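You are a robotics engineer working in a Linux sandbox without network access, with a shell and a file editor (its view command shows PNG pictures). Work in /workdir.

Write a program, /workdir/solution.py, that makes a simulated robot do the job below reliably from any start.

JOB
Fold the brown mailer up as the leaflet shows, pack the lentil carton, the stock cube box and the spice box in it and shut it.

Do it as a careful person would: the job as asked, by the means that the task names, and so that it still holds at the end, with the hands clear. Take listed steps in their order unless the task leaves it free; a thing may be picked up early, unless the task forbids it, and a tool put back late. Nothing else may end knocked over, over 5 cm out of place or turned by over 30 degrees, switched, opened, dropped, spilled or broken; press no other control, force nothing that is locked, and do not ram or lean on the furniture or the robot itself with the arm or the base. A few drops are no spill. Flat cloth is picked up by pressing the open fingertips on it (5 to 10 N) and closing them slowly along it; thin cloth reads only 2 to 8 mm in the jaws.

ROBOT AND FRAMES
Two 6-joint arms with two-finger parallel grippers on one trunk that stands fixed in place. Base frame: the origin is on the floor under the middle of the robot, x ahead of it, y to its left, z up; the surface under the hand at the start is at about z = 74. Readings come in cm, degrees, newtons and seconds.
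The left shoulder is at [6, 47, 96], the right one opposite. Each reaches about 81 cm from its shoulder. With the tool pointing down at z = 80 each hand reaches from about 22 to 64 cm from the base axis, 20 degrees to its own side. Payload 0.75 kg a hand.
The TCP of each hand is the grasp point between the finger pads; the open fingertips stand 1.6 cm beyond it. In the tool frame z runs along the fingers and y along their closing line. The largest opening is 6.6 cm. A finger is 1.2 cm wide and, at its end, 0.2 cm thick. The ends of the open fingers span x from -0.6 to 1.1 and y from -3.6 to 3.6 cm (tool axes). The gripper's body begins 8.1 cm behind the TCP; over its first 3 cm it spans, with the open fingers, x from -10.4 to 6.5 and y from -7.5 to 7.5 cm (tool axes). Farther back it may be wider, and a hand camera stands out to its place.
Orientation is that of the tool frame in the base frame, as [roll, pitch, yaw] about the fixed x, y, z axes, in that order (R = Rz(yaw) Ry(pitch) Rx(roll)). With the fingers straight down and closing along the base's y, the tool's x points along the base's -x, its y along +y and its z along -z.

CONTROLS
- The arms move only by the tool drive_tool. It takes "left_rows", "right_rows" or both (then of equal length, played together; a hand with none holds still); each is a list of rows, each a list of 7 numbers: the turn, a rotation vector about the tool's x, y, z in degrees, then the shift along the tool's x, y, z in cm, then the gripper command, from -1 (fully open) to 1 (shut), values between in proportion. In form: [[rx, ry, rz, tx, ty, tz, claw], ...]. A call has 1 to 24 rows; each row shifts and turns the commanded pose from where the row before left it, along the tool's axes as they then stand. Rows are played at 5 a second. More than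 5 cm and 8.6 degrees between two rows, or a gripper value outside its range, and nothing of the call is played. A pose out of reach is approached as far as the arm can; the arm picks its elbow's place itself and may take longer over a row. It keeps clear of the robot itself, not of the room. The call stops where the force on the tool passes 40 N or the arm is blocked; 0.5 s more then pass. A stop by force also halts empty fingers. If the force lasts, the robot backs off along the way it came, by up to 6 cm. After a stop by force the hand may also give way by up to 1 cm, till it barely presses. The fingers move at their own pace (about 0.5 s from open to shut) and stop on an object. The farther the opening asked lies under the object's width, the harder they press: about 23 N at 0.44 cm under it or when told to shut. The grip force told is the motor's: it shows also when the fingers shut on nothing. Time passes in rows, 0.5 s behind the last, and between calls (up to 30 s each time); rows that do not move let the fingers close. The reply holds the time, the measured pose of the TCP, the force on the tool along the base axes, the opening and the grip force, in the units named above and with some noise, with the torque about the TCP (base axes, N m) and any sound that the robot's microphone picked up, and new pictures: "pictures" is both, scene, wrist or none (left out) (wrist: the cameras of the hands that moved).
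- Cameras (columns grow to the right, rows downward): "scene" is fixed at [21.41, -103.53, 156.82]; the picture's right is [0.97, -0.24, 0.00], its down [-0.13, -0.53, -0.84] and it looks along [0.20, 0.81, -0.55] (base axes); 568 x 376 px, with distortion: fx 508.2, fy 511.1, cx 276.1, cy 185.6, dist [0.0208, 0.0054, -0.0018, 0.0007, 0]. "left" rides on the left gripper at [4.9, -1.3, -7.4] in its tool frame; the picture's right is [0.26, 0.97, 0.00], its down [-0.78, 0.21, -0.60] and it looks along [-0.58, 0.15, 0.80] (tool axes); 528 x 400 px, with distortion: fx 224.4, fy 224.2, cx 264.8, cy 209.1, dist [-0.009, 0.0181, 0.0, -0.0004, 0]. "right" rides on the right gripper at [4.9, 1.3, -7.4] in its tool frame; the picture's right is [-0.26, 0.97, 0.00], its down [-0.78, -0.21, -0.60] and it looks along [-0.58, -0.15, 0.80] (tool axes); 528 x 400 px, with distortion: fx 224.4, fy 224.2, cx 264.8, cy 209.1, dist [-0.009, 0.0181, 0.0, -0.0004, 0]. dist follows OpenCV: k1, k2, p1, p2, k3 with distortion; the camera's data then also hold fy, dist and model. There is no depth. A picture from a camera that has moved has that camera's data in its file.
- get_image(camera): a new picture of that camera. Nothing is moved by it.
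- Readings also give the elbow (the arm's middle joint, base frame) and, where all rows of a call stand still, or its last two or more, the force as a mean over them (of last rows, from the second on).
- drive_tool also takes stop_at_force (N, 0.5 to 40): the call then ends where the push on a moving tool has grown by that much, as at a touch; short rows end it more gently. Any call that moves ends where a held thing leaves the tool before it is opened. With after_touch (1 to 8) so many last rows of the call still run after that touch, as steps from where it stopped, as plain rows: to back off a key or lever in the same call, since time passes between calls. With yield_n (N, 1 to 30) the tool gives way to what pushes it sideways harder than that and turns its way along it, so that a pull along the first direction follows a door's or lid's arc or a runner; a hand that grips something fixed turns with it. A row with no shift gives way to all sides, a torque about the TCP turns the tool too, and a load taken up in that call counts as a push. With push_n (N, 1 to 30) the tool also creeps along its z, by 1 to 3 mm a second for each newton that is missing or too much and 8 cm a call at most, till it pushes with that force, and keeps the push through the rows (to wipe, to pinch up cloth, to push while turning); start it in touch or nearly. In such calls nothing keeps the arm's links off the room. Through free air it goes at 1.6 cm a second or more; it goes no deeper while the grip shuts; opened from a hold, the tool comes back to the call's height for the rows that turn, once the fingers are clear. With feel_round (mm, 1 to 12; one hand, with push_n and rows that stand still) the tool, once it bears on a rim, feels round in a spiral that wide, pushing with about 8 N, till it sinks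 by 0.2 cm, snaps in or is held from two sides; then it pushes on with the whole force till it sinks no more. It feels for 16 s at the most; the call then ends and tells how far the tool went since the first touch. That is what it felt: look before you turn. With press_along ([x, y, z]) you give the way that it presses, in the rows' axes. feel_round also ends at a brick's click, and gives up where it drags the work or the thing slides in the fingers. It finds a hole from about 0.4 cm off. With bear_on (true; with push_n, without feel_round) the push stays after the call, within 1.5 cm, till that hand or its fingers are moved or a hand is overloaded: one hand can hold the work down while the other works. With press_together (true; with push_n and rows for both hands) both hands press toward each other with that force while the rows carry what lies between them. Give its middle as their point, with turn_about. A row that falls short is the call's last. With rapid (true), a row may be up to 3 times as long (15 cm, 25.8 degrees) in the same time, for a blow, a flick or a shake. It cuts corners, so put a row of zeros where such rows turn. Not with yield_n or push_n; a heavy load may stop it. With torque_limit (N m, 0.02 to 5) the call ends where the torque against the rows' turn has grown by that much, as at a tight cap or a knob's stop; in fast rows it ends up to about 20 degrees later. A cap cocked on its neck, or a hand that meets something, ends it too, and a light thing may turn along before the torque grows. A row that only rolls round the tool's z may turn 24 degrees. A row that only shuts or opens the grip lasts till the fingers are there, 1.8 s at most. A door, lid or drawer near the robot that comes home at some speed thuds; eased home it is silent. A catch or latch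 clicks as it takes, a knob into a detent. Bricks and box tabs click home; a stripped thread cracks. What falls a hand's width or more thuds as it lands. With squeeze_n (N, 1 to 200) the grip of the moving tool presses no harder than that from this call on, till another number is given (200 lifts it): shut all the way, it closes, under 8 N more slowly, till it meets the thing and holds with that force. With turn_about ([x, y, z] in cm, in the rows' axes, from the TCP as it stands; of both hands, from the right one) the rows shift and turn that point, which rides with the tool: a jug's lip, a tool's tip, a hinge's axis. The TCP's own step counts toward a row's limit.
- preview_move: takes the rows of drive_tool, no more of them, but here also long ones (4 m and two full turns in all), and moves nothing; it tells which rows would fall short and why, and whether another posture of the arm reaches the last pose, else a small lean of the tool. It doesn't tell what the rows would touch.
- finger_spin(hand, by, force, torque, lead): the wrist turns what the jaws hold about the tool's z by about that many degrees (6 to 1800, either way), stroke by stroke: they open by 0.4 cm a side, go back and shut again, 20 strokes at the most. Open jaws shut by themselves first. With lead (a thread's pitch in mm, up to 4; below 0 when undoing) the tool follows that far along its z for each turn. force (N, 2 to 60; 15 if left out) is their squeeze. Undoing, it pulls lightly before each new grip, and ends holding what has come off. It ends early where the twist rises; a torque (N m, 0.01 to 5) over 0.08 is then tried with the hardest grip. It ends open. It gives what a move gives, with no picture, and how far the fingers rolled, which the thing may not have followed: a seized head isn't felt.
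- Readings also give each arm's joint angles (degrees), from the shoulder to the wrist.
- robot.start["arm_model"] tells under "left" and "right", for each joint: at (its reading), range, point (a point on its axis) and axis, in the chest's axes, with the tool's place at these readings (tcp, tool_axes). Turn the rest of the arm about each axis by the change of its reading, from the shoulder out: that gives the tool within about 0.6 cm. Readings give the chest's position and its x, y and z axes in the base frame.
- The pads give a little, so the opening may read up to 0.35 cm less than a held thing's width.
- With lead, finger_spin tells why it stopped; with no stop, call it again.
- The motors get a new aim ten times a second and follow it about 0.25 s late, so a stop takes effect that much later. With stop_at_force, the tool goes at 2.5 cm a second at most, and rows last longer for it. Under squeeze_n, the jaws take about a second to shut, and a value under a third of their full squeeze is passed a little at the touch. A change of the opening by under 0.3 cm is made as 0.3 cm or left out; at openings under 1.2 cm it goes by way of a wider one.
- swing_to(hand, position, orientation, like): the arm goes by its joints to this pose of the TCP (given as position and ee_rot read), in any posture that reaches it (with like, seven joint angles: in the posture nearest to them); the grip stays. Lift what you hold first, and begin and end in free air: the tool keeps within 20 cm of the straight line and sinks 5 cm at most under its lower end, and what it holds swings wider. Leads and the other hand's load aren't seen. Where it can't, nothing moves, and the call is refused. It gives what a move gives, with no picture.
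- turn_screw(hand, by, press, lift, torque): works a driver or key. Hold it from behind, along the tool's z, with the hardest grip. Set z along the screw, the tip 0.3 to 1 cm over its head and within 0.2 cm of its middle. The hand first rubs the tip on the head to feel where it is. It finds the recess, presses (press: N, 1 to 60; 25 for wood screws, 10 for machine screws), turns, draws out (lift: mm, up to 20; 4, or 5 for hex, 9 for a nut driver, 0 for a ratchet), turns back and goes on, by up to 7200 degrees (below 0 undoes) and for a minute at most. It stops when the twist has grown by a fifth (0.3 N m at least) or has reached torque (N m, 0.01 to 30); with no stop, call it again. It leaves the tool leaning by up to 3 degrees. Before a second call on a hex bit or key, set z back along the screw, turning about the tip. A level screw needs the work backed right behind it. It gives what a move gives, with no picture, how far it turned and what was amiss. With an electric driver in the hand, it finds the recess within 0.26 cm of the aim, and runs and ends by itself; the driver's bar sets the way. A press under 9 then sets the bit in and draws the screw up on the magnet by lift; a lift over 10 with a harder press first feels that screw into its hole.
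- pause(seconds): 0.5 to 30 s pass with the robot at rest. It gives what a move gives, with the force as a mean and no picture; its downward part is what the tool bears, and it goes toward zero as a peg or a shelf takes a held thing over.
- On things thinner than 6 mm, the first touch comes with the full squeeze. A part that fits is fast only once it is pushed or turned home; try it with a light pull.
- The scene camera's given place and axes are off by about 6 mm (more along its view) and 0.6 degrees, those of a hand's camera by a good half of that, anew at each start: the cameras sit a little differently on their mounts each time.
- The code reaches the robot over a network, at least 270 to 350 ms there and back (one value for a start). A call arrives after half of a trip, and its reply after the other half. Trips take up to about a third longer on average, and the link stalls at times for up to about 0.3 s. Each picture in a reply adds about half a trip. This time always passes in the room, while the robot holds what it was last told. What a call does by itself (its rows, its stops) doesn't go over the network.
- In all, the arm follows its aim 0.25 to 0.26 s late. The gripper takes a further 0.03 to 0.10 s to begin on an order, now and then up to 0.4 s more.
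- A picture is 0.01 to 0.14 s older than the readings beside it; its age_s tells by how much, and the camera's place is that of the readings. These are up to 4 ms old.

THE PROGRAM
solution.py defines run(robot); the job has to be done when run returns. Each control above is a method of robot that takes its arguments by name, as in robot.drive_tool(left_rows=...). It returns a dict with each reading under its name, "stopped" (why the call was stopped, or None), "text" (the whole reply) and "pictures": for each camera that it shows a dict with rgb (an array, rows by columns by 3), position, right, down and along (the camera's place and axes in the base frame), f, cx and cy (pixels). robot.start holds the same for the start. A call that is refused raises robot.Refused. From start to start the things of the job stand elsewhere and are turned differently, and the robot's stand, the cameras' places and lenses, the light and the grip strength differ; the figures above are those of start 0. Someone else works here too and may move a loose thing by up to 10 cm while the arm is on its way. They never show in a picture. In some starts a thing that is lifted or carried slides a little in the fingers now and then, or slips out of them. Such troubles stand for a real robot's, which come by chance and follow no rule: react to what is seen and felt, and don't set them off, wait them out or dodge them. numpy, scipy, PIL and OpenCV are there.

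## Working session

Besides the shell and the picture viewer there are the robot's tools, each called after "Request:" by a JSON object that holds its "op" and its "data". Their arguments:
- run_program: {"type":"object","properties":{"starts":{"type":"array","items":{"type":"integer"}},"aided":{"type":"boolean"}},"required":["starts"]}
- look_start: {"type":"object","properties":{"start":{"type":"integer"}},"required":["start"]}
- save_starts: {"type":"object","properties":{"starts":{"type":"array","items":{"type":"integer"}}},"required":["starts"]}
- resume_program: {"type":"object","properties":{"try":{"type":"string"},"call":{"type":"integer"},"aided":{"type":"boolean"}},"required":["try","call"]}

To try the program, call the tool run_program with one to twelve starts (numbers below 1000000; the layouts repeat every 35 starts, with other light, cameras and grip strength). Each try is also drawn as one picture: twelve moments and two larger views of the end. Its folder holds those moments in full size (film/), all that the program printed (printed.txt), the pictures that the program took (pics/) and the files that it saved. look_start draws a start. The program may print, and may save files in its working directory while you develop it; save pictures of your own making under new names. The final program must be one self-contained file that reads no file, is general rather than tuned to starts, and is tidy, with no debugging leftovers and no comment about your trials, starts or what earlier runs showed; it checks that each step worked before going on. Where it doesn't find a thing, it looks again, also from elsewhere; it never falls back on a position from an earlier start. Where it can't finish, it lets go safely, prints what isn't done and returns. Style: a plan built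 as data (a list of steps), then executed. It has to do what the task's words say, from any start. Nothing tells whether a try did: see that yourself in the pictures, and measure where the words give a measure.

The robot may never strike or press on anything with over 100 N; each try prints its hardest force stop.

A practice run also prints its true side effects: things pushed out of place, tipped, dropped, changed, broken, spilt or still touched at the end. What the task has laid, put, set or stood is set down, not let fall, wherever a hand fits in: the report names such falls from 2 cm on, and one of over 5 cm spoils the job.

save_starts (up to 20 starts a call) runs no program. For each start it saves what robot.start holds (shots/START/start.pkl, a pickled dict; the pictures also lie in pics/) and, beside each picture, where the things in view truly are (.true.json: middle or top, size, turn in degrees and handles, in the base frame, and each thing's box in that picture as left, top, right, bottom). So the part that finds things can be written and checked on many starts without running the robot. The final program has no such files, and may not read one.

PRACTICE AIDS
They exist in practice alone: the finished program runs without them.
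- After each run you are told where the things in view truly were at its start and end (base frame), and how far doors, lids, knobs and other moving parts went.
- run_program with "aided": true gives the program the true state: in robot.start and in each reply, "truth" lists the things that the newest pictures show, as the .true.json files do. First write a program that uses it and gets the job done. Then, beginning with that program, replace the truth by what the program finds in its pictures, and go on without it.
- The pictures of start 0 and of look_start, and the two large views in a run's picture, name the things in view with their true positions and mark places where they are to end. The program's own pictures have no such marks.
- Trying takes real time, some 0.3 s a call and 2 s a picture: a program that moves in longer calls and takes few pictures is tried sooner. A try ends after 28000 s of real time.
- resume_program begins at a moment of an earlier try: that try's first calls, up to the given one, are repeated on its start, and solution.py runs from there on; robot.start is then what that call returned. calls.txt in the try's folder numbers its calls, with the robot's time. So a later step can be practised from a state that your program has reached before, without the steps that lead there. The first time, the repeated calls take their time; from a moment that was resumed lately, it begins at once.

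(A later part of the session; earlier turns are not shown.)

```bash
cd /workdir && cat src/k_plan.py src/d_arm.py src/e_cell.py
```

```text
# ---------------------------------------------------------------- the plan

class Step(NamedTuple):
    """What to do, how to tell that it worked, and how far (cm, degrees) the mailer may lie from its place for it."""
    words: str
    action: Callable
    arguments: tuple
    check: Callable
    tries: int = 3
    slack: tuple = (4, 15)


def folded(**ranges):
    """A check that these creases stand at angles within (least, usual, most)."""
    ranges = {name.replace("_", " "): angles for name, angles in ranges.items()}

    def check(cell, extra=()):
        look(cell, {name: usual for name, (_, usual, _) in ranges.items()}, extra)
        return all(least <= cell.angles[name] <= most for name, (least, _, most) in ranges.items())
    return check


def creased(name, **ranges):
    """A check for a crease that shows badly in pictures, so that the fingers must also have felt it give."""
    return lambda cell: folded(**ranges)(cell) and name in cell.felt


def turned_in(name):
    """A check of this side's ears, with one more picture from where the front one is not seen on edge."""
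    def check(cell):
        cell.hands[name].swing(cell.hands[name].at((2, -22, 14), (100, 15, 0)))
        return folded(**{f"{name} {wall} ear": TURNED_IN for wall in ("front", "back")})(cell, [cell.picture(name)])
    return check


def placed(place, distance=1.3, angle=3):
    def check(cell):
        look(cell)
        return near(cell.box, on_table(*place), distance, angle)
    return check


def is_locked(cell):
    """Whether both sides stand; from then on the box's body is known to be square and its lid upright."""
    if not folded(left_outer=SQUARE, right_outer=SQUARE)(cell):
        return False
    cell.angles = {name: 90 for name in PANELS if name.endswith(("front", "back", "ear", "outer", "top", "inner"))}
    cell.angles["lid"] = 0
    cell.locked = set(cell.angles)
    return True


def is_shut(cell):
    """Whether the lid was felt to come home and has stayed down, with no flap sticking out in front."""
    look(cell, {"lid": 90, "flap": 90})
    return "shut" in cell.felt and cell.angles["lid"] > 84 and cell.angles["lid"] + cell.angles["flap"] > 140


def goods_steps(words, action, check, goods):
    return [Step(words.format(good.name), action, (good,), partial(check, good=good), 4) for good in goods]


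# Where the mailer has to lie for the hands to reach: x, y and turn in the base frame.
FIRST_PLACE, SECOND_PLACE, THIRD_PLACE, PACKING_PLACE = (33.8, 1.5, 14), (42.2, 3.8, 1), (41.5, 10.5, 0), (38.5, 1, 0)
CLOSE = (1.7, 6)

# Least, usual and most angle of a crease.
LIFTED, STANDING, TURNED_IN, SQUARE = (10, 16, 40), (70, 83, 100), (55, 93, 120), (80, 90, 98)
RIM_TOP, RIM_INSIDE, WING_IN = (50, 88, 120), (60, 92, 130), (42, 95, 130)

PLAN = [
    Step("find the blank", survey, (), is_surveyed),
    *goods_steps("set the {} aside", set_aside, is_aside, GOODS),
    Step("slide the blank between the hands", drag_blank, (FIRST_PLACE,), placed(FIRST_PLACE), 7),
    Step("lift the right side's edge", lift_edge, ("right", 0, -21.97, 42), folded(right_inner=LIFTED), 5, CLOSE),
    Step("lift the right front ear", lift_edge, ("right", -8.6, -15.03, 40), folded(right_front_ear=LIFTED), 5, CLOSE),
    Step("lift the left side's edge", lift_edge, ("left", 0, -21.97, 42), folded(left_inner=LIFTED), 5, CLOSE),
    Step("lift the left back ear", lift_edge, ("left", 8.6, -15.03, 37), folded(left_back_ear=LIFTED), 5, CLOSE),
    Step("raise the back wall", raise_wall, ("left", "back", 28, ((-3, 0), (70, 35, 0), 5)),
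         folded(back=STANDING, lid=(-15, 0, 15), left_back_ear=(-40, 0, 40), right_back_ear=(-40, -10, 40)), 3, CLOSE),
    Step("slide the blank outward", drag_blank, (SECOND_PLACE,), placed(SECOND_PLACE), 7),
    Step("raise the front wall", raise_wall, ("right", "front", 5, ((-1.2, -1), (82, 20, 0), 3.6)),
         folded(front=STANDING, left_front_ear=(-40, -5, 40), right_front_ear=(-40, 0, 40))),
    Step("fold the right ears in", fold_ears, ("right",), turned_in("right")),
    Step("fold the left ears in", fold_ears, ("left",), turned_in("left")),
    Step("push the walls upright", square_walls, (), folded(front=(76, 88, 98), back=SQUARE)),
    Step("roll the left side in", roll_side, ("left",),
         creased("left tabs", left_outer=SQUARE, left_top=RIM_TOP, left_inner=RIM_INSIDE), 4),
    Step("slide the box to the left", slide_box, (THIRD_PLACE,), placed(THIRD_PLACE, 1.5, 4), 4),
    Step("roll the right side in", roll_side, ("right",),
         creased("right tabs", right_outer=SQUARE, right_top=RIM_TOP, right_inner=RIM_INSIDE), 4),
    Step("press the sides home", seat_sides, (), is_locked),
    Step("slide the box between the hands", slide_box, (PACKING_PLACE,), placed(PACKING_PLACE), 4),
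    *goods_steps("pack the {}", pack, is_packed, (LENTILS, STOCK)),
    Step("make room between them", make_gap, (), has_gap),
    *goods_steps("pack the {}", pack, is_packed, (SPICE,)),
    Step("make room for the wings", close_up, (), has_room_for_wings, 6),
    Step("crease the tuck flap", bend_flap, (), creased("flap", flap=(45, FLAP_REST, 75))),
    Step("fold the left wing in", fold_wing, ("left",), creased("left wing", left_wing=WING_IN)),
    Step("fold the right wing in", fold_wing, ("right",), creased("right wing", right_wing=WING_IN)),
    Step("set the box straight", slide_box, (PACKING_PLACE,), placed(PACKING_PLACE, 1.5, 4), 4),
    Step("shut the lid", shut_lid, (), is_shut, 4, (1.7, 4.5)),
]


def lower_load(hand):
    """Brings a good that is still in the fingers down till it rests on something."""
    good, hand.holds = hand.holds, None
    if good and hand.arm.width > good.width - 1:
        hand.go(hand.here((0.65 - hand.fingertip(Y)[2]) * Z, pace=0.5), stop_at_force=10)


def back_off(cell):
    """Lets go of everything and draws both hands back into free air, the one that holds the mailer down last."""
    for hand in sorted(cell.hands.values(), key=lambda hand: hand.name not in cell.moved):
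        if hand.is_clear:
            continue
        for move in (lambda: lower_load(hand),
                     lambda: hand.go(hand.here(opening=WIDEST), squeeze_n=200),
                     lambda: hand.go(hand.here(0.5 * Z, pace=0.5), hand.here(0.5 * Z, back=7)),
                     lambda: hand.go(hand.here((0, -4, max(0, 13 - hand.fingertip(Y)[2]))))):
            with suppress(Failed, cell.robot.Refused):
                move()


def carry_out(cell, step, placing=None):
    """Does a step till its check passes; returns what was amiss if it never does.

    If the mailer has left its place meanwhile, the last step that placed it is done again first.
    """
    trouble = None
    for _ in range(step.tries):
        if placing and not near(cell.box, on_table(*placing.arguments[0]), *step.slack):
            carry_out(cell, placing)
        trouble = "it does not look right"
        try:
            step.action(cell, *step.arguments)
        except (Failed, cell.robot.Refused) as error:
            trouble = str(error)
            back_off(cell)
        try:
            if step.check(cell):
                return None
        except (Failed, cell.robot.Refused) as error:
            trouble = str(error)
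            back_off(cell)
    return trouble


def run(robot):
    cell, placing = Cell(robot), None
    for number, step in enumerate(PLAN):
        places = step.action in (drag_blank, slide_box)
        trouble = carry_out(cell, step, None if places else placing)
        if trouble:
            print(f"Could not {step.words}: {trouble}.")
            print("Not done: " + "; ".join(left.words for left in PLAN[number:]) + ".")
            return
        placing = step if places else placing
    print("The mailer is folded, packed and shut.")


# ---------------------------------------------------------------- arms

JOINTS = [0, 1, 3, 4, 5, 6]  # the readings that belong to joints that move
TIP = Frame([0.4, 0, 1.68])  # the point between the fingertips, in the tool's frame
WIDEST = 6.6

# How the soft joints behave: degrees, degrees for each cm of the hand's lever, and N cm for each degree.
FRICTION = vec(0.15, 0, 0.38, 0.17, 0.21, 0.12)
FRICTION_PER_LEVER = vec(0, 0.0165, 0, 0, 0, 0)
SAG_PER_LEVER = vec(0, 0.022, 0.016, 0.047, 0.025, 0)
STIFFNESS = vec(110, 670, 575, 200, 95, 26)


def read_frame(reply, hand):
    roll, pitch, yaw = reply[hand + "_ee_rot"]
    return Frame(reply[hand + "_position"], rot_z(yaw) @ rot_y(pitch) @ rot_x(roll))


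def roll_pitch_yaw(R):
    return np.degrees([np.arctan2(R[2, 1], R[2, 2]), -np.arcsin(R[2, 0]), np.arctan2(R[1, 0], R[0, 0])]).tolist()


class Arm:
    """The kinematics of one arm, and what has been learnt about how far its readings are off."""

    def __init__(self, hand, start):
        model = start["arm_model"][hand]
        chest = Frame(start["chest position"], nearest_rotation(np.array(start["chest axes"]).T))
        self.hand = hand
        self.rest = np.array(model["at"])[JOINTS]
        self.limits = np.array(model["range"])[JOINTS]
        self.points = chest.out(np.array(model["point"])[JOINTS])
        self.axes = unit(np.array(model["axis"])[JOINTS] @ chest.R.T)
        self.rest_tool = chest @ Frame(model["tcp"], nearest_rotation(np.array(model["tool_axes"]).T))
        self.errors = np.zeros(12)
        self.joints = self.rest
        self.read(start)
        self.mount = self.nominal(self.joints).inverse() @ given_frame(start["pictures"][hand])
        self.command = read_frame(start, hand)
        self.aim = self.joints.copy()
        self.lag = np.zeros(6)
        self.push = np.zeros(3)
        self.opening = WIDEST

    def read(self, reply):
        guess = np.array(reply[self.hand + "_joint angles"])[JOINTS]
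        exact, _ = self.solve(read_frame(reply, self.hand), guess)
        self.joints = exact if abs(exact - guess).max() < 1 else guess
        self.width = reply[self.hand + "_width"]
        self.force = np.array(reply[self.hand + "_wrist_force"])

    def chain(self, joints):
        frame, points, axes = Frame(), [], []
        for point, axis, angle in zip(self.points, self.axes, joints - self.rest):
            points.append(frame.out(point))
            axes.append(frame.R @ axis)
            R = turn(axis * angle)
            frame = frame @ Frame(point - R @ point, R)
        return frame @ self.rest_tool, np.array(points), np.array(axes)

    def nominal(self, joints):
        return self.chain(joints)[0]

    def solve(self, tool, joints):
        """Joint angles near the given ones that put the tool there, and by how much they miss."""
        for _ in range(60):
            now, points, axes = self.chain(joints)
            miss = np.r_[tool.p - now.p, 20 * np.radians(rotvec(tool.R @ now.R.T))]
            if np.linalg.norm(miss) < 0.003:
                break
            J = np.r_[np.cross(axes, now.p - points).T, 20 * axes.T]
            step = np.degrees(np.linalg.solve(J.T @ J + 0.3 * np.eye(6), J.T @ miss))
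            joints = np.clip(joints + step * min(1, 15 / abs(step).max()), *self.limits.T)
        return joints, np.linalg.norm(miss)

    def levers(self, joints):
        """The lever of the hand's weight about each joint."""
        tool, points, axes = self.chain(joints)
        return (np.cross(tool.out([0, 0, -10]) - points, [0, 0, -1]) * axes).sum(axis=1)

    def friction(self, joints):
        """By how much each joint trails its command."""
        return FRICTION + FRICTION_PER_LEVER * abs(self.levers(joints))

    def lead(self, lag, joints, new):
        """How far the command has to be ahead of each joint after this step."""
        friction = self.friction(new)
        return np.clip(lag + 8 * (new - joints), -friction, friction)

    def slip(self, joints, errors):
        """True minus read joint angles: an offset for each, and a sag that grows with the lever of the hand."""
        sag = np.zeros(6)
        sag[[1, 2, 4]] = errors[6:9] * self.levers(joints)[[1, 2, 4]] / (50, 30, 10)
        return errors[:6] + sag

    def true_tool(self, joints, errors=None):
        errors = self.errors if errors is None else errors
        return self.nominal(joints + self.slip(joints, errors)) @ Frame(errors[9:12])

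    def joints_for(self, tip, like):
        """The readings, close to the given ones, at which the fingertips truly stand there."""
        true, miss = self.solve(tip @ TIP.inverse() @ Frame(-self.errors[9:12]), like + self.slip(like, self.errors))
        return true - self.slip(true - self.errors[:6], self.errors), miss

    def posture_for(self, tip, wrist=1):
        """Readings for that pose with the wrist bent the usual way (1) or the other way (-1), if there are any."""
        for roll in (0, -120, 120):
            joints, miss = self.joints_for(tip, vec(35, 30, 110, 30 if wrist > 0 else -90, 45 * wrist, roll))
            if miss < 0.1 and joints[4] * wrist > 0:
                return joints
        return None

    def margin(self, tip):
        """How many degrees that pose lies from the joints' limits and from a straight or twisted wrist."""
        joints = self.posture_for(tip)
        if joints is None:
            return -1
        return min(joints[4], 135 - abs(joints[3]), *(joints - self.limits[:, 0]), *(self.limits[:, 1] - joints))

    def command_for(self, joints, lag, push):
        """The pose to ask for, so that the soft joints come to these angles and the tips push with that force."""
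        tool, points, axes = self.chain(joints)
        give = np.cross(axes, tool.out(TIP.p) - points) @ push / STIFFNESS
        return self.nominal(joints + lag - SAG_PER_LEVER * self.levers(joints) + give)

    def row_to(self, frame, opening):
        """The row of drive_tool that takes the command there, or as far as one row may."""
        step = self.command.inverse() @ frame
        spin = rotvec(step.R)
        share = min(1, 8.5 / max(np.linalg.norm(spin), 1e-9), 4.9 / max(np.linalg.norm(step.p), 1e-9))
        self.command, self.opening = self.command.nudged(share * np.r_[step.p, spin]), opening
        return np.r_[share * spin, share * step.p, np.clip(1 - 2 * opening / WIDEST, -1, 1)].tolist()

    @property
    def tip(self):
        return self.true_tool(self.joints) @ TIP



# ---------------------------------------------------------------- moving and looking

class Stopped(Failed):
    """A move ended early."""


class Goal(NamedTuple):
    """Where the fingertips are to be, how far open, how fast they go there (cm a row) and their push (N)."""
    tip: Frame
    opening: float = None
    pace: float = 2.5
    push: np.ndarray = np.zeros(3)


class Cell:
    """The robot, with its estimates of its own errors and of where the mailer is."""

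    def __init__(self, robot):
        self.robot = robot
        self.reply = robot.start
        self.arms = {hand: Arm(hand, robot.start) for hand in HANDS}
        self.hands = {hand: Hand(self, hand) for hand in HANDS}
        self.scene = given_frame(robot.start["pictures"]["scene"])
        self.gains = {camera: camera_gains(data) for camera, data in robot.start["pictures"].items()}
        self.box = on_table(0, 0, 0)
        self.angles = {}  # of the creases
        self.locked = set()  # creases whose angles are known without looking
        self.felt = set()  # what the fingers or the microphone have confirmed
        self.goods = {}  # where each was last seen or put
        self.inside = []  # the goods last seen in the mailer
        self.views = []  # for the calibration
        self.clicks = 0  # of tabs going home
        self.moved = ()  # the hands of the last move

    def take(self, reply):
        self.clicks += "".join(re.findall("heard: .*", reply.get("text", ""))).count("click")
        if "left_position" in reply:
            self.reply = reply
            for arm in self.arms.values():
                arm.read(reply)
        return reply

    def picture(self, camera):
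        data = self.take(self.robot.get_image(camera=camera))["pictures"][camera]
        if camera == "scene":
            return Picture(data, self.scene, gains=self.gains[camera])
        arm = self.arms[camera]
        return Picture(data, arm.true_tool(arm.joints) @ arm.mount, camera, arm.joints, self.gains[camera])

    def planned_tip(self, hand):
        arm = self.arms[hand]
        return arm.true_tool(arm.aim) @ TIP

    def sample_paths(self, paths):
        """One (tip, opening, push) a row for each hand.

        The hands pass their n-th goals together, and wait at sharp corners, which the trailing arm would cut.
        """
        rows = {hand: [] for hand in paths}
        last = {hand: (self.planned_tip(hand), self.arms[hand].opening, self.arms[hand].push) for hand in paths}
        speeds = np.zeros((len(paths), 3))
        for index in range(max(map(len, paths.values()))):
            goals = {hand: path[min(index, len(path) - 1)] for hand, path in paths.items()}
            count = 1
            for hand, goal in goals.items():
                tip, _, push = last[hand]
                swing = np.linalg.norm(rotvec(tip.R.T @ goal.tip.R)) / min(7.0, 2 + 3 * goal.pace)
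                travel = np.linalg.norm(goal.tip.p - tip.p) / goal.pace
                count = max(count, int(np.ceil(max(travel, swing, np.linalg.norm(goal.push - push) / 3) - 1e-6)))
            before, speeds = speeds, np.array([goal.tip.p - last[hand][0].p for hand, goal in goals.items()]) / count
            jolt = np.minimum(np.linalg.norm(speeds - before, axis=1), 1.4 * np.linalg.norm(before, axis=1)).max()
            for hand, goal in goals.items():
                tip, opening, push = last[hand]
                rows[hand] += [last[hand]] * int(jolt / 1.3)
                last[hand] = (goal.tip, opening if goal.opening is None else goal.opening, goal.push)
                rows[hand] += [(tip.toward(goal.tip, share), last[hand][1], push + share * (goal.push - push))
                               for share in np.arange(1, count + 1) / count]
        return rows

    def play(self, commands, carrying=False, **options):
        """Sends the hands through these commanded (frame, opening) pairs.

        Card may slide out of the fingers on the way, which stops both arms; they then go on as they were told.
        """
        slips = 0
        while any(commands.values()):
            rows = {hand + "_rows": [self.arms[hand].row_to(*command) for command in frames[:24]]
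                    for hand, frames in commands.items()}
            reply = self.take(self.robot.drive_tool(pictures="none", **rows, **options))
            played = 24
            if reply["stopped"] or "out of reach" in reply["text"]:
                slid = re.search(r"row (\d+).*held thing left", reply["stopped"] or "")
                slips += 1
                if carrying or not slid or slips > 20:
                    self.forget_aims()
                    raise Stopped(reply["stopped"] or "a pose was out of reach")
                played = int(slid.group(1)) - 1
                for hand, arm in self.arms.items():
                    try:
                        self.command(hand, commands[hand][played][0] if hand in commands else arm.command, arm.joints)
                    except self.robot.Refused:
                        arm.command = arm.command_for(arm.joints, 0, np.zeros(3))
            commands = {hand: frames[played:] for hand, frames in commands.items()}

    def command(self, hand, frame, like):
        """Goes there by the joints, which also tells exactly what pose the arm is commanded to.

        A refusal is not taken as final at once, since the robot seeks its way anew each time.
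        """
        for last_try in (False, False, False, True):
            try:
                reply = self.take(self.robot.swing_to(hand=hand, position=frame.p.tolist(),
                                                      orientation=roll_pitch_yaw(frame.R),
                                                      like=np.insert(like, 2, 0).tolist()))
                if "held thing left" not in (reply["stopped"] or ""):
                    break
            except self.robot.Refused:
                if last_try:
                    raise
        self.arms[hand].command = frame
        if reply["stopped"]:
            self.forget_aims()
            raise Stopped(reply["stopped"])

    def move(self, settle=0, **given):
        """Moves through a list of goals for each hand named, leading each joint by its friction."""
        paths = {hand: given.pop(hand) for hand in HANDS if hand in given}
        commands, ends, self.moved = {}, {}, tuple(paths)
        for hand, rows in self.sample_paths(paths).items():
            arm, commands[hand] = self.arms[hand], []
            joints, lag = arm.aim, arm.lag
            for tip, opening, push in rows:
                new, miss = arm.joints_for(tip, joints)
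                if miss > 0.5:
                    raise Failed(f"the {hand} hand cannot reach {np.round(tip.p, 1)}")
                joints, lag = new, arm.lead(lag, joints, new)
                commands[hand].append((arm.command_for(joints, lag, push), opening))
            ends[hand] = (joints, lag, push)
        for hand, end in ends.items():
            self.arms[hand].aim, self.arms[hand].lag, self.arms[hand].push = end
        self.play(commands, **given)
        if settle:
            self.settle(paths, settle)

    def swing(self, hand, tip, wrist=1):
        """Goes there through free air, in the posture with the wrist bent that way."""
        arm = self.arms[hand]
        joints = arm.posture_for(tip, wrist)
        if joints is None:
            raise Failed(f"the {hand} hand cannot reach {np.round(tip.p, 1)}")
        lag = arm.lead(0, arm.joints, joints)
        self.command(hand, arm.command_for(joints, lag, np.zeros(3)), joints)
        arm.aim, arm.lag, arm.push = joints, lag, np.zeros(3)

    def forget_aims(self):
        """After a stop both arms are told to stay where they are."""
        for arm in self.arms.values():
            arm.aim, arm.lag, arm.push = arm.joints, np.zeros(6), np.zeros(3)
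            arm.command = arm.command_for(arm.aim, arm.lag, arm.push)

    def settle(self, hands, tolerance):
        """Pushes the joints that friction has left short of their aim."""
        for _ in range(5):
            commands = {}
            for hand in hands:
                arm = self.arms[hand]
                if self.hands[hand].shortfall > tolerance:
                    short, friction = arm.aim - arm.joints, arm.friction(arm.aim)
                    leading = np.sign(short) * arm.lag > 0.6 * friction
                    pushed = np.where(leading, arm.lag + short, 0.85 * np.sign(short) * friction)
                    arm.lag = np.clip(np.where(abs(short) > 0.04, pushed, arm.lag), -friction - 1, friction + 1)
                    commands[hand] = [(arm.command_for(arm.aim, arm.lag, arm.push), arm.opening)]
            if not commands:
                return
            self.play(commands)


def tool_axes(pointing, camera_side):
    """The tool's axes with the fingers pointing that way and the hand camera toward that side."""
    z = unit(pointing)
    y = unit(np.cross(z, camera_side))
    return np.array([np.cross(y, z), y, z]).T


def posture(heading, lean=0.0, roll=0.0):
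    """Fingers leaning by `lean` toward `heading` with the camera behind them, then rolled about themselves."""
    return rot_z(heading) @ rot_y(-lean) @ np.diag([-1.0, 1, -1]) @ rot_z(roll)


MIRROR = np.diag([1.0, -1, 1])


class Hand:
    """One hand at the mailer.  Poses are written for the right hand and mirrored for the left."""

    def __init__(self, cell, name):
        self.cell, self.name, self.arm = cell, name, cell.arms[name]
        self.mirror = np.eye(3) if name == "right" else MIRROR
        self.holds = None

    @property
    def other(self):
        return self.cell.hands["left" if self.name == "right" else "right"]

    def at(self, p, axes, opening=None, pace=2.5, push=(0, 0, 0), finger=None, frame=None):
        """A goal in the mailer's frame for the point between the tips, or for the tip that lies toward `finger`."""
        frame = frame or self.cell.box
        R = axes if np.ndim(axes) == 2 else posture(*axes)
        if finger is not None:
            p = p - np.sign(R[:, 1] @ finger) * R[:, 1] * opening / 2
        tip = Frame(self.mirror @ p, self.mirror @ R @ self.mirror)
        return Goal(frame @ tip, opening, pace, frame.R @ self.mirror @ push)

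    def here(self, shift=(0, 0, 0), opening=None, pace=2.5, push=(0, 0, 0), back=0.0):
        """A goal next to the present aim: shifted in the mailer's axes, and drawn back along the fingers."""
        tip, axes = self.cell.planned_tip(self.name), self.cell.box.R @ self.mirror
        return Goal(Frame(tip.p + axes @ shift - back * tip.R[:, 2], tip.R), opening, pace, axes @ push)

    def fingertip(self, finger):
        """Where in the mailer's frame the tip is that lies toward `finger`."""
        tip = self.cell.box.inverse() @ self.arm.tip
        side = np.sign(tip.R[:, 1] @ self.mirror @ finger)
        return self.mirror @ tip.out(side * Y * self.arm.width / 2)

    @property
    def is_over_box(self):
        return (abs(self.cell.box.into(self.arm.tip.p)) < (8, 13, 14)).all()

    @property
    def is_clear(self):
        """Whether the hand is empty and well away from the table and the mailer."""
        _, y, z = self.fingertip(Y)
        return not self.holds and z > 10 and y < -18

    @property
    def held_up(self):
        """How far above their aim the fingertips stand."""
        return self.arm.tip.p[2] - self.cell.planned_tip(self.name).p[2]

    @property
    def shortfall(self):
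        return np.linalg.norm(self.arm.tip.p - self.cell.planned_tip(self.name).p)

    def can_reach(self, goal):
        """Whether the robot, which keeps its hands well off its own body, would go there from here."""
        arm = self.arm
        joints, _ = arm.joints_for(goal.tip, arm.aim)
        step = arm.command.inverse() @ arm.command_for(joints, arm.lead(arm.lag, arm.aim, joints), goal.push)
        reply = self.cell.robot.preview_move(**{self.name + "_rows": [np.r_[rotvec(step.R), step.p, 1].tolist()]})
        return "short by" not in reply["text"]

    def go(self, *goals, **options):
        self.cell.move(**{self.name: goals}, **options)

    def swing(self, goal, wrist=1):
        self.cell.swing(self.name, goal.tip, wrist)


def both(cell, path, **options):
    """Moves both hands along the same path, mirrored."""
    cell.move(**{name: path(hand) for name, hand in cell.hands.items()}, **options)
```

```bash
cd /workdir && sed -n 26,100p runs/087_start1013/calls.txt | tr '\n' ';' | cut -c1-2500; echo; ls runs/087_start1013/pics/*.png | sed 's/.*\///' | head -50 | tr '\n' ' '; ls runs/087_start1013/pics/*.png | sed 's/.*\///' | tail -12 | tr '\n' ' '; cat mont.py | head -30
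```

```text
26 33.1 s get_image;27 33.6 s get_image;28 34.1 s get_image;29 34.9 s get_image;30 36.9 s swing_to;31 37.2 s get_image;32 39.4 s swing_to;33 40.9 s drive_tool;34 41.2 s get_image;35 42.7 s drive_tool;36 43.8 s drive_tool;37 44.8 s drive_tool;38 45.1 s get_image;39 46.9 s drive_tool;40 47.9 s drive_tool;41 49.5 s drive_tool;42 51.1 s drive_tool;43 53.5 s drive_tool;44 54.6 s drive_tool;45 55.6 s drive_tool;46 56.6 s drive_tool;47 57.7 s drive_tool;48 59.7 s drive_tool;49 61.0 s drive_tool;50 63.0 s drive_tool;51 64.8 s swing_to;52 66.0 s drive_tool;53 66.3 s get_image;54 66.9 s get_image;55 70.2 s swing_to;56 71.5 s drive_tool;57 71.9 s get_image;58 73.3 s drive_tool;59 74.4 s drive_tool;60 74.7 s get_image;61 76.5 s drive_tool;62 77.5 s drive_tool;63 78.6 s drive_tool;64 80.0 s drive_tool;65 81.8 s drive_tool;66 84.9 s drive_tool;67 86.0 s drive_tool;68 87.0 s drive_tool;69 88.0 s drive_tool;70 89.2 s drive_tool;71 90.2 s drive_tool;72 91.3 s drive_tool;73 93.1 s drive_tool;74 94.3 s drive_tool;75 96.4 s drive_tool;76 99.0 s swing_to;77 100.2 s drive_tool;78 100.5 s get_image;79 101.1 s get_image;80 103.5 s swing_to;81 104.7 s drive_tool;82 105.1 s get_image;83 106.5 s drive_tool;84 106.8 s get_image;85 108.1 s drive_tool;86 109.6 s drive_tool;87 111.4 s drive_tool;88 113.9 s drive_tool;89 114.9 s drive_tool;90 115.9 s drive_tool;91 117.8 s drive_tool;92 118.8 s drive_tool;93 120.9 s drive_tool;94 123.0 s swing_to;95 124.3 s drive_tool;96 124.6 s get_image;97 128.1 s drive_tool;98 129.4 s drive_tool;99 134.3 s drive_tool;100 136.8 s drive_tool;

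000_left.png 000_right.png 000_scene.png 001_left.png 002_right.png 003_scene.png 004_left.png 005_right.png 010_left.png 011_right.png 013_left.png 014_right.png 017_left.png 018_right.png 020_left.png 021_right.png 024_left.png 025_right.png 030_scene.png 031_left.png 032_right.png 033_scene.png 035_left.png 039_left.png 043_left.png 062_scene.png 063_scene.png 066_left.png 070_left.png 092_scene.png 093_scene.png 096_right.png 099_right.png 113_scene.png 124_scene.png 125_left.png 126_right.png 143_scene.png 144_left.png 145_right.png 163_scene.png 164_left.png 165_right.png 181_scene.png 182_left.png 183_right.png 201_scene.png 202_left.png 203_right.png 230_scene.png 498_right.png 500_right.png 502_scene.png 505_left.png 507_left.png 523_right.png 525_right.png 527_scene.png 530_left.png 532_left.png 548_right.png 550_right.png import sys, cv2, numpy as np
def mont(files, out, cols=2, scale=1.0, labels=None):
    ims=[cv2.imread(f) if isinstance(f,str) else f for f in files]
    ims=[cv2.resize(i,None,fx=scale,fy=scale,interpolation=cv2.INTER_CUBIC if scale>1 else cv2.INTER_AREA) for i in ims]
    h=max(i.shape[0] for i in ims); w=max(i.shape[1] for i in ims)
    rows=(len(ims)+cols-1)//cols
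    M=np.zeros((rows*h,cols*w,3),np.uint8)
    for k,i in enumerate(ims):
        r,c=divmod(k,cols); M[r*h:r*h+i.shape[0],c*w:c*w+i.shape[1]]=i
        lab=labels[k] if labels else (files[k].split('/')[-1] if isinstance(files[k],str) else '')
        cv2.putText(M,str(lab),(c*w+3,r*h+14),0,0.45,(0,0,0),3); cv2.putText(M,str(lab),(c*w+3,r*h+14),0,0.45,(0,255,255),1)
    cv2.imwrite(out,M)
if __name__=='__main__':
    mont(sys.argv[4:],sys.argv[1],int(sys.argv[2]),float(sys.argv[3]))
```

```bash
cd /workdir && P=runs/087_start1013/pics; python3 mont.py v/m.png 3 0.8 $P/033_scene.png $P/035_left.png $P/039_left.png $P/043_left.png $P/062_scene.png $P/063_scene.png $P/066_left.png $P/070_left.png $P/092_scene.png; ls $P/*.png | sed 's/.*\///' | tail -12; ls $P/*.png | sed 's/.*\///' | sort -n | tail -8
```

```text
498_right.png
500_right.png
502_scene.png
505_left.png
507_left.png
523_right.png
525_right.png
527_scene.png
530_left.png
532_left.png
548_right.png
550_right.png
507_left.png
523_right.png
525_right.png
527_scene.png
530_left.png
532_left.png
548_right.png
550_right.png
```

View /workdir/v/m.png

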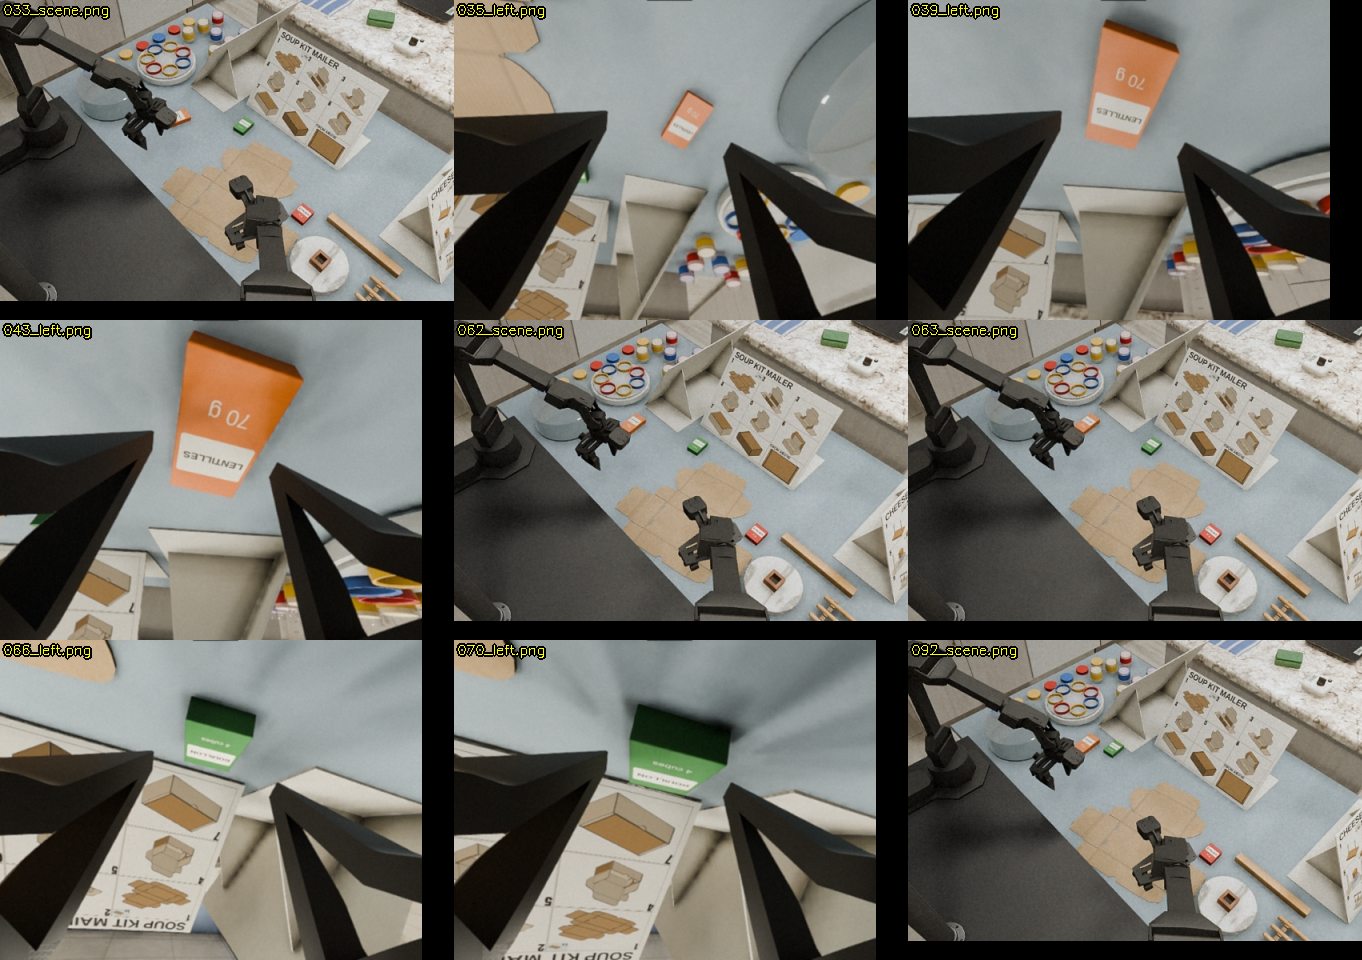

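```bash
cd /workdir && P=runs/087_start1013/pics; ls $P/*.png | sed 's/.*\///' | tail -32 | tr '\n' ' '; python3 mont.py v/m.png 3 0.8 $(ls $P/*.png | tail -15); sed -n 440,510p runs/087_start1013/calls.txt | tr '\n' ';'
```

```text
404_scene.png 405_left.png 406_right.png 440_scene.png 441_left.png 442_right.png 449_scene.png 450_left.png 451_right.png 460_scene.png 461_left.png 462_right.png 463_scene.png 465_left.png 468_left.png 475_right.png 477_right.png 479_scene.png 482_left.png 484_left.png 498_right.png 500_right.png 502_scene.png 505_left.png 507_left.png 523_right.png 525_right.png 527_scene.png 530_left.png 532_left.png 548_right.png 550_right.png 440 902.6 s drive_tool;441 902.9 s get_image;442 904.4 s drive_tool;443 904.7 s get_image;444 906.5 s drive_tool;445 907.5 s drive_tool;446 909.0 s drive_tool;447 910.0 s drive_tool;448 911.0 s drive_tool;449 912.1 s drive_tool;450 913.1 s drive_tool;451 914.4 s drive_tool;452 916.1 s drive_tool;453 917.5 s drive_tool;454 918.6 s swing_to;455 921.6 s drive_tool;456 923.5 s drive_tool;457 923.8 s get_image;458 925.6 s drive_tool;459 925.9 s get_image;460 930.3 s drive_tool;461 930.6 s get_image;462 932.0 s swing_to;463 933.4 s drive_tool;464 933.7 s get_image;465 935.2 s drive_tool;466 935.5 s get_image;467 936.8 s drive_tool;468 938.2 s drive_tool;469 939.3 s drive_tool;470 940.3 s drive_tool;471 941.4 s drive_tool;472 942.4 s drive_tool;473 943.4 s drive_tool;474 945.0 s drive_tool;475 946.4 s drive_tool;476 947.7 s drive_tool;477 949.3 s drive_tool;478 950.7 s drive_tool;479 951.8 s swing_to;480 954.8 s drive_tool;481 956.7 s drive_tool;482 957.0 s get_image;483 958.7 s drive_tool;484 959.0 s get_image;485 963.4 s drive_tool;486 963.7 s get_image;487 965.1 s swing_to;488 966.5 s drive_tool;489 966.9 s get_image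;490 968.3 s drive_tool;491 968.6 s get_image;492 969.9 s drive_tool;493 971.3 s drive_tool;494 972.4 s drive_tool;495 973.5 s drive_tool;496 974.5 s drive_tool;497 975.5 s drive_tool;498 976.6 s drive_tool;499 978.3 s drive_tool;500 979.4 s drive_tool;501 980.6 s drive_tool;502 982.3 s drive_tool;503 983.7 s drive_tool;504 984.8 s swing_to;505 987.8 s drive_tool;506 989.6 s drive_tool;507 990.0 s get_image;508 991.8 s drive_tool;509 992.1 s get_image;510 996.4 s drive_tool;
```

View /workdir/v/m.png

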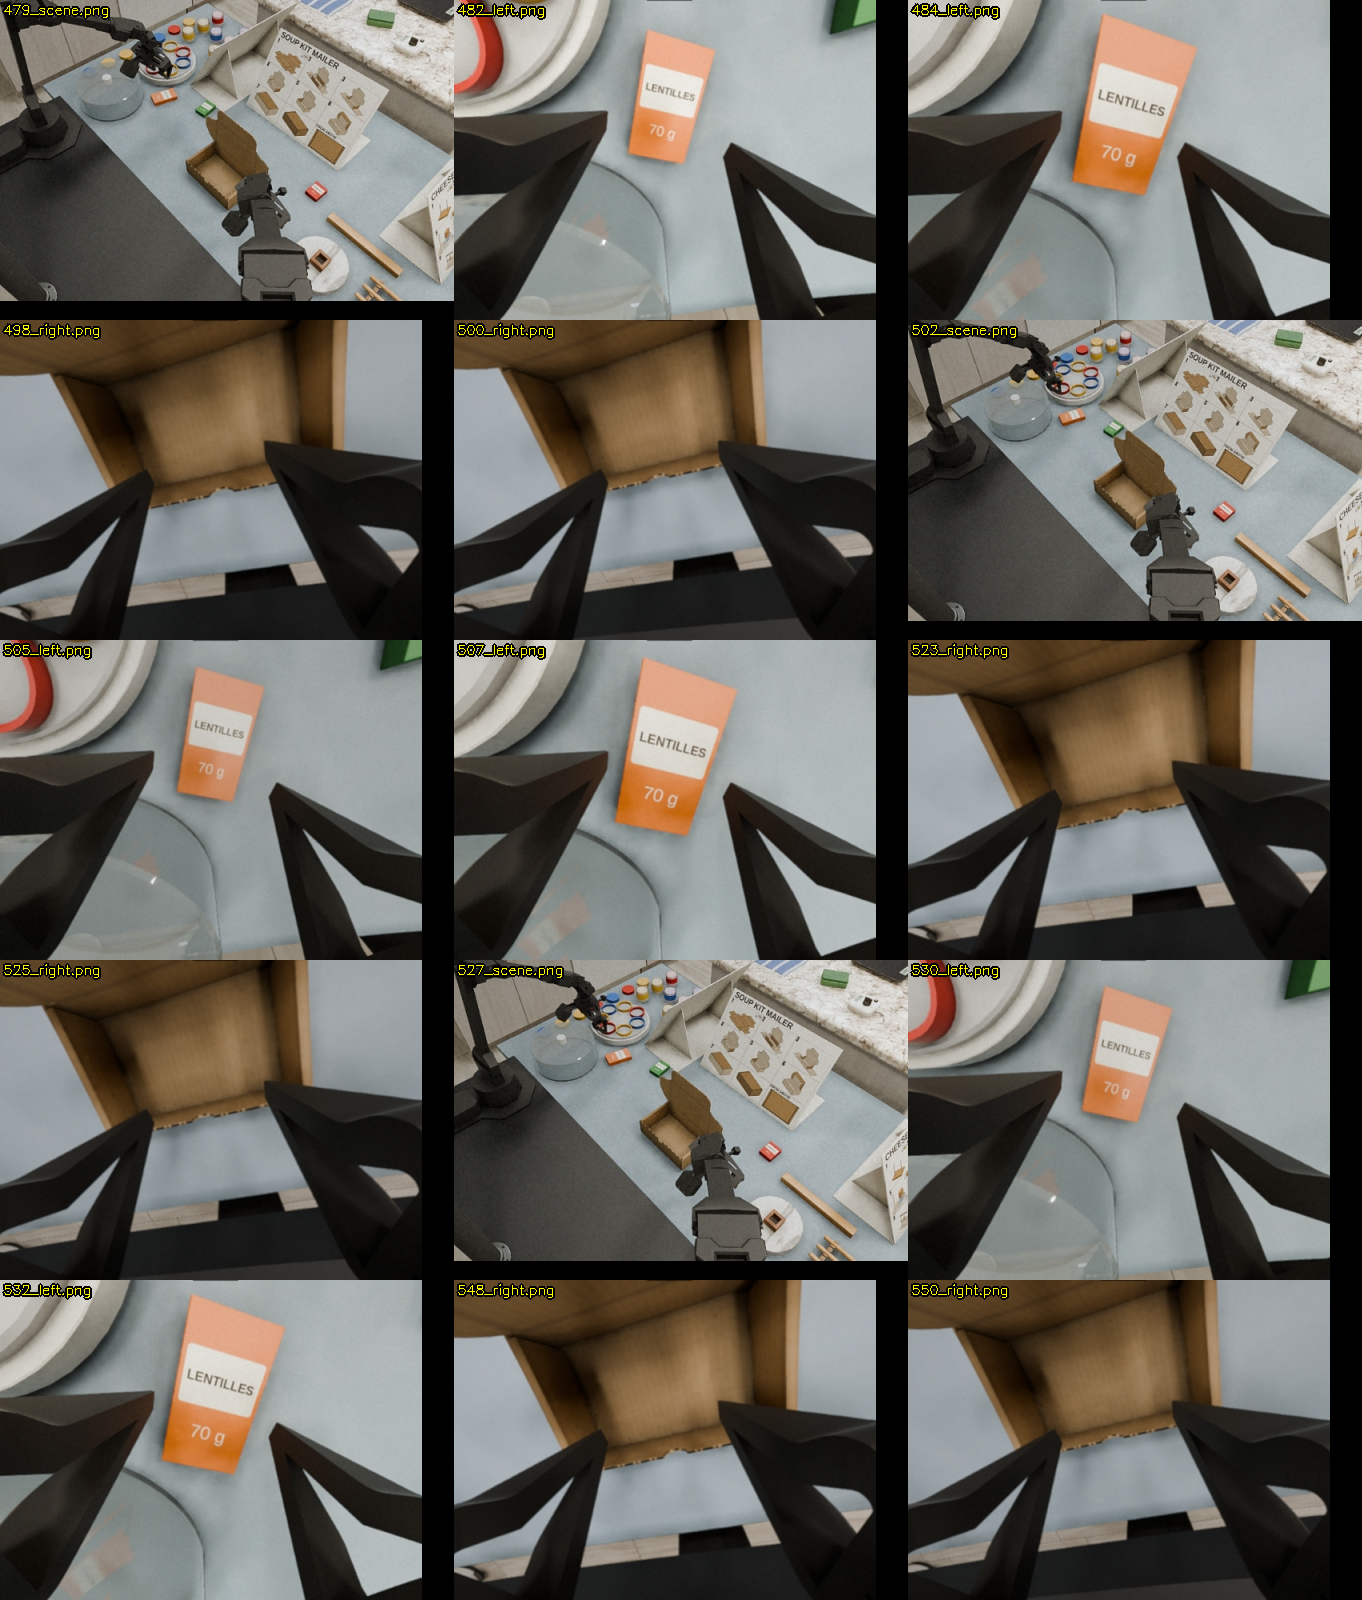

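```bash
cd /workdir && P=runs/087_start1013/pics; python3 mont.py v/m.png 3 0.8 $P/440_scene.png $P/460_scene.png $P/463_scene.png $P/465_left.png $P/468_left.png $P/479_scene.png
```

```text
(no output)
```

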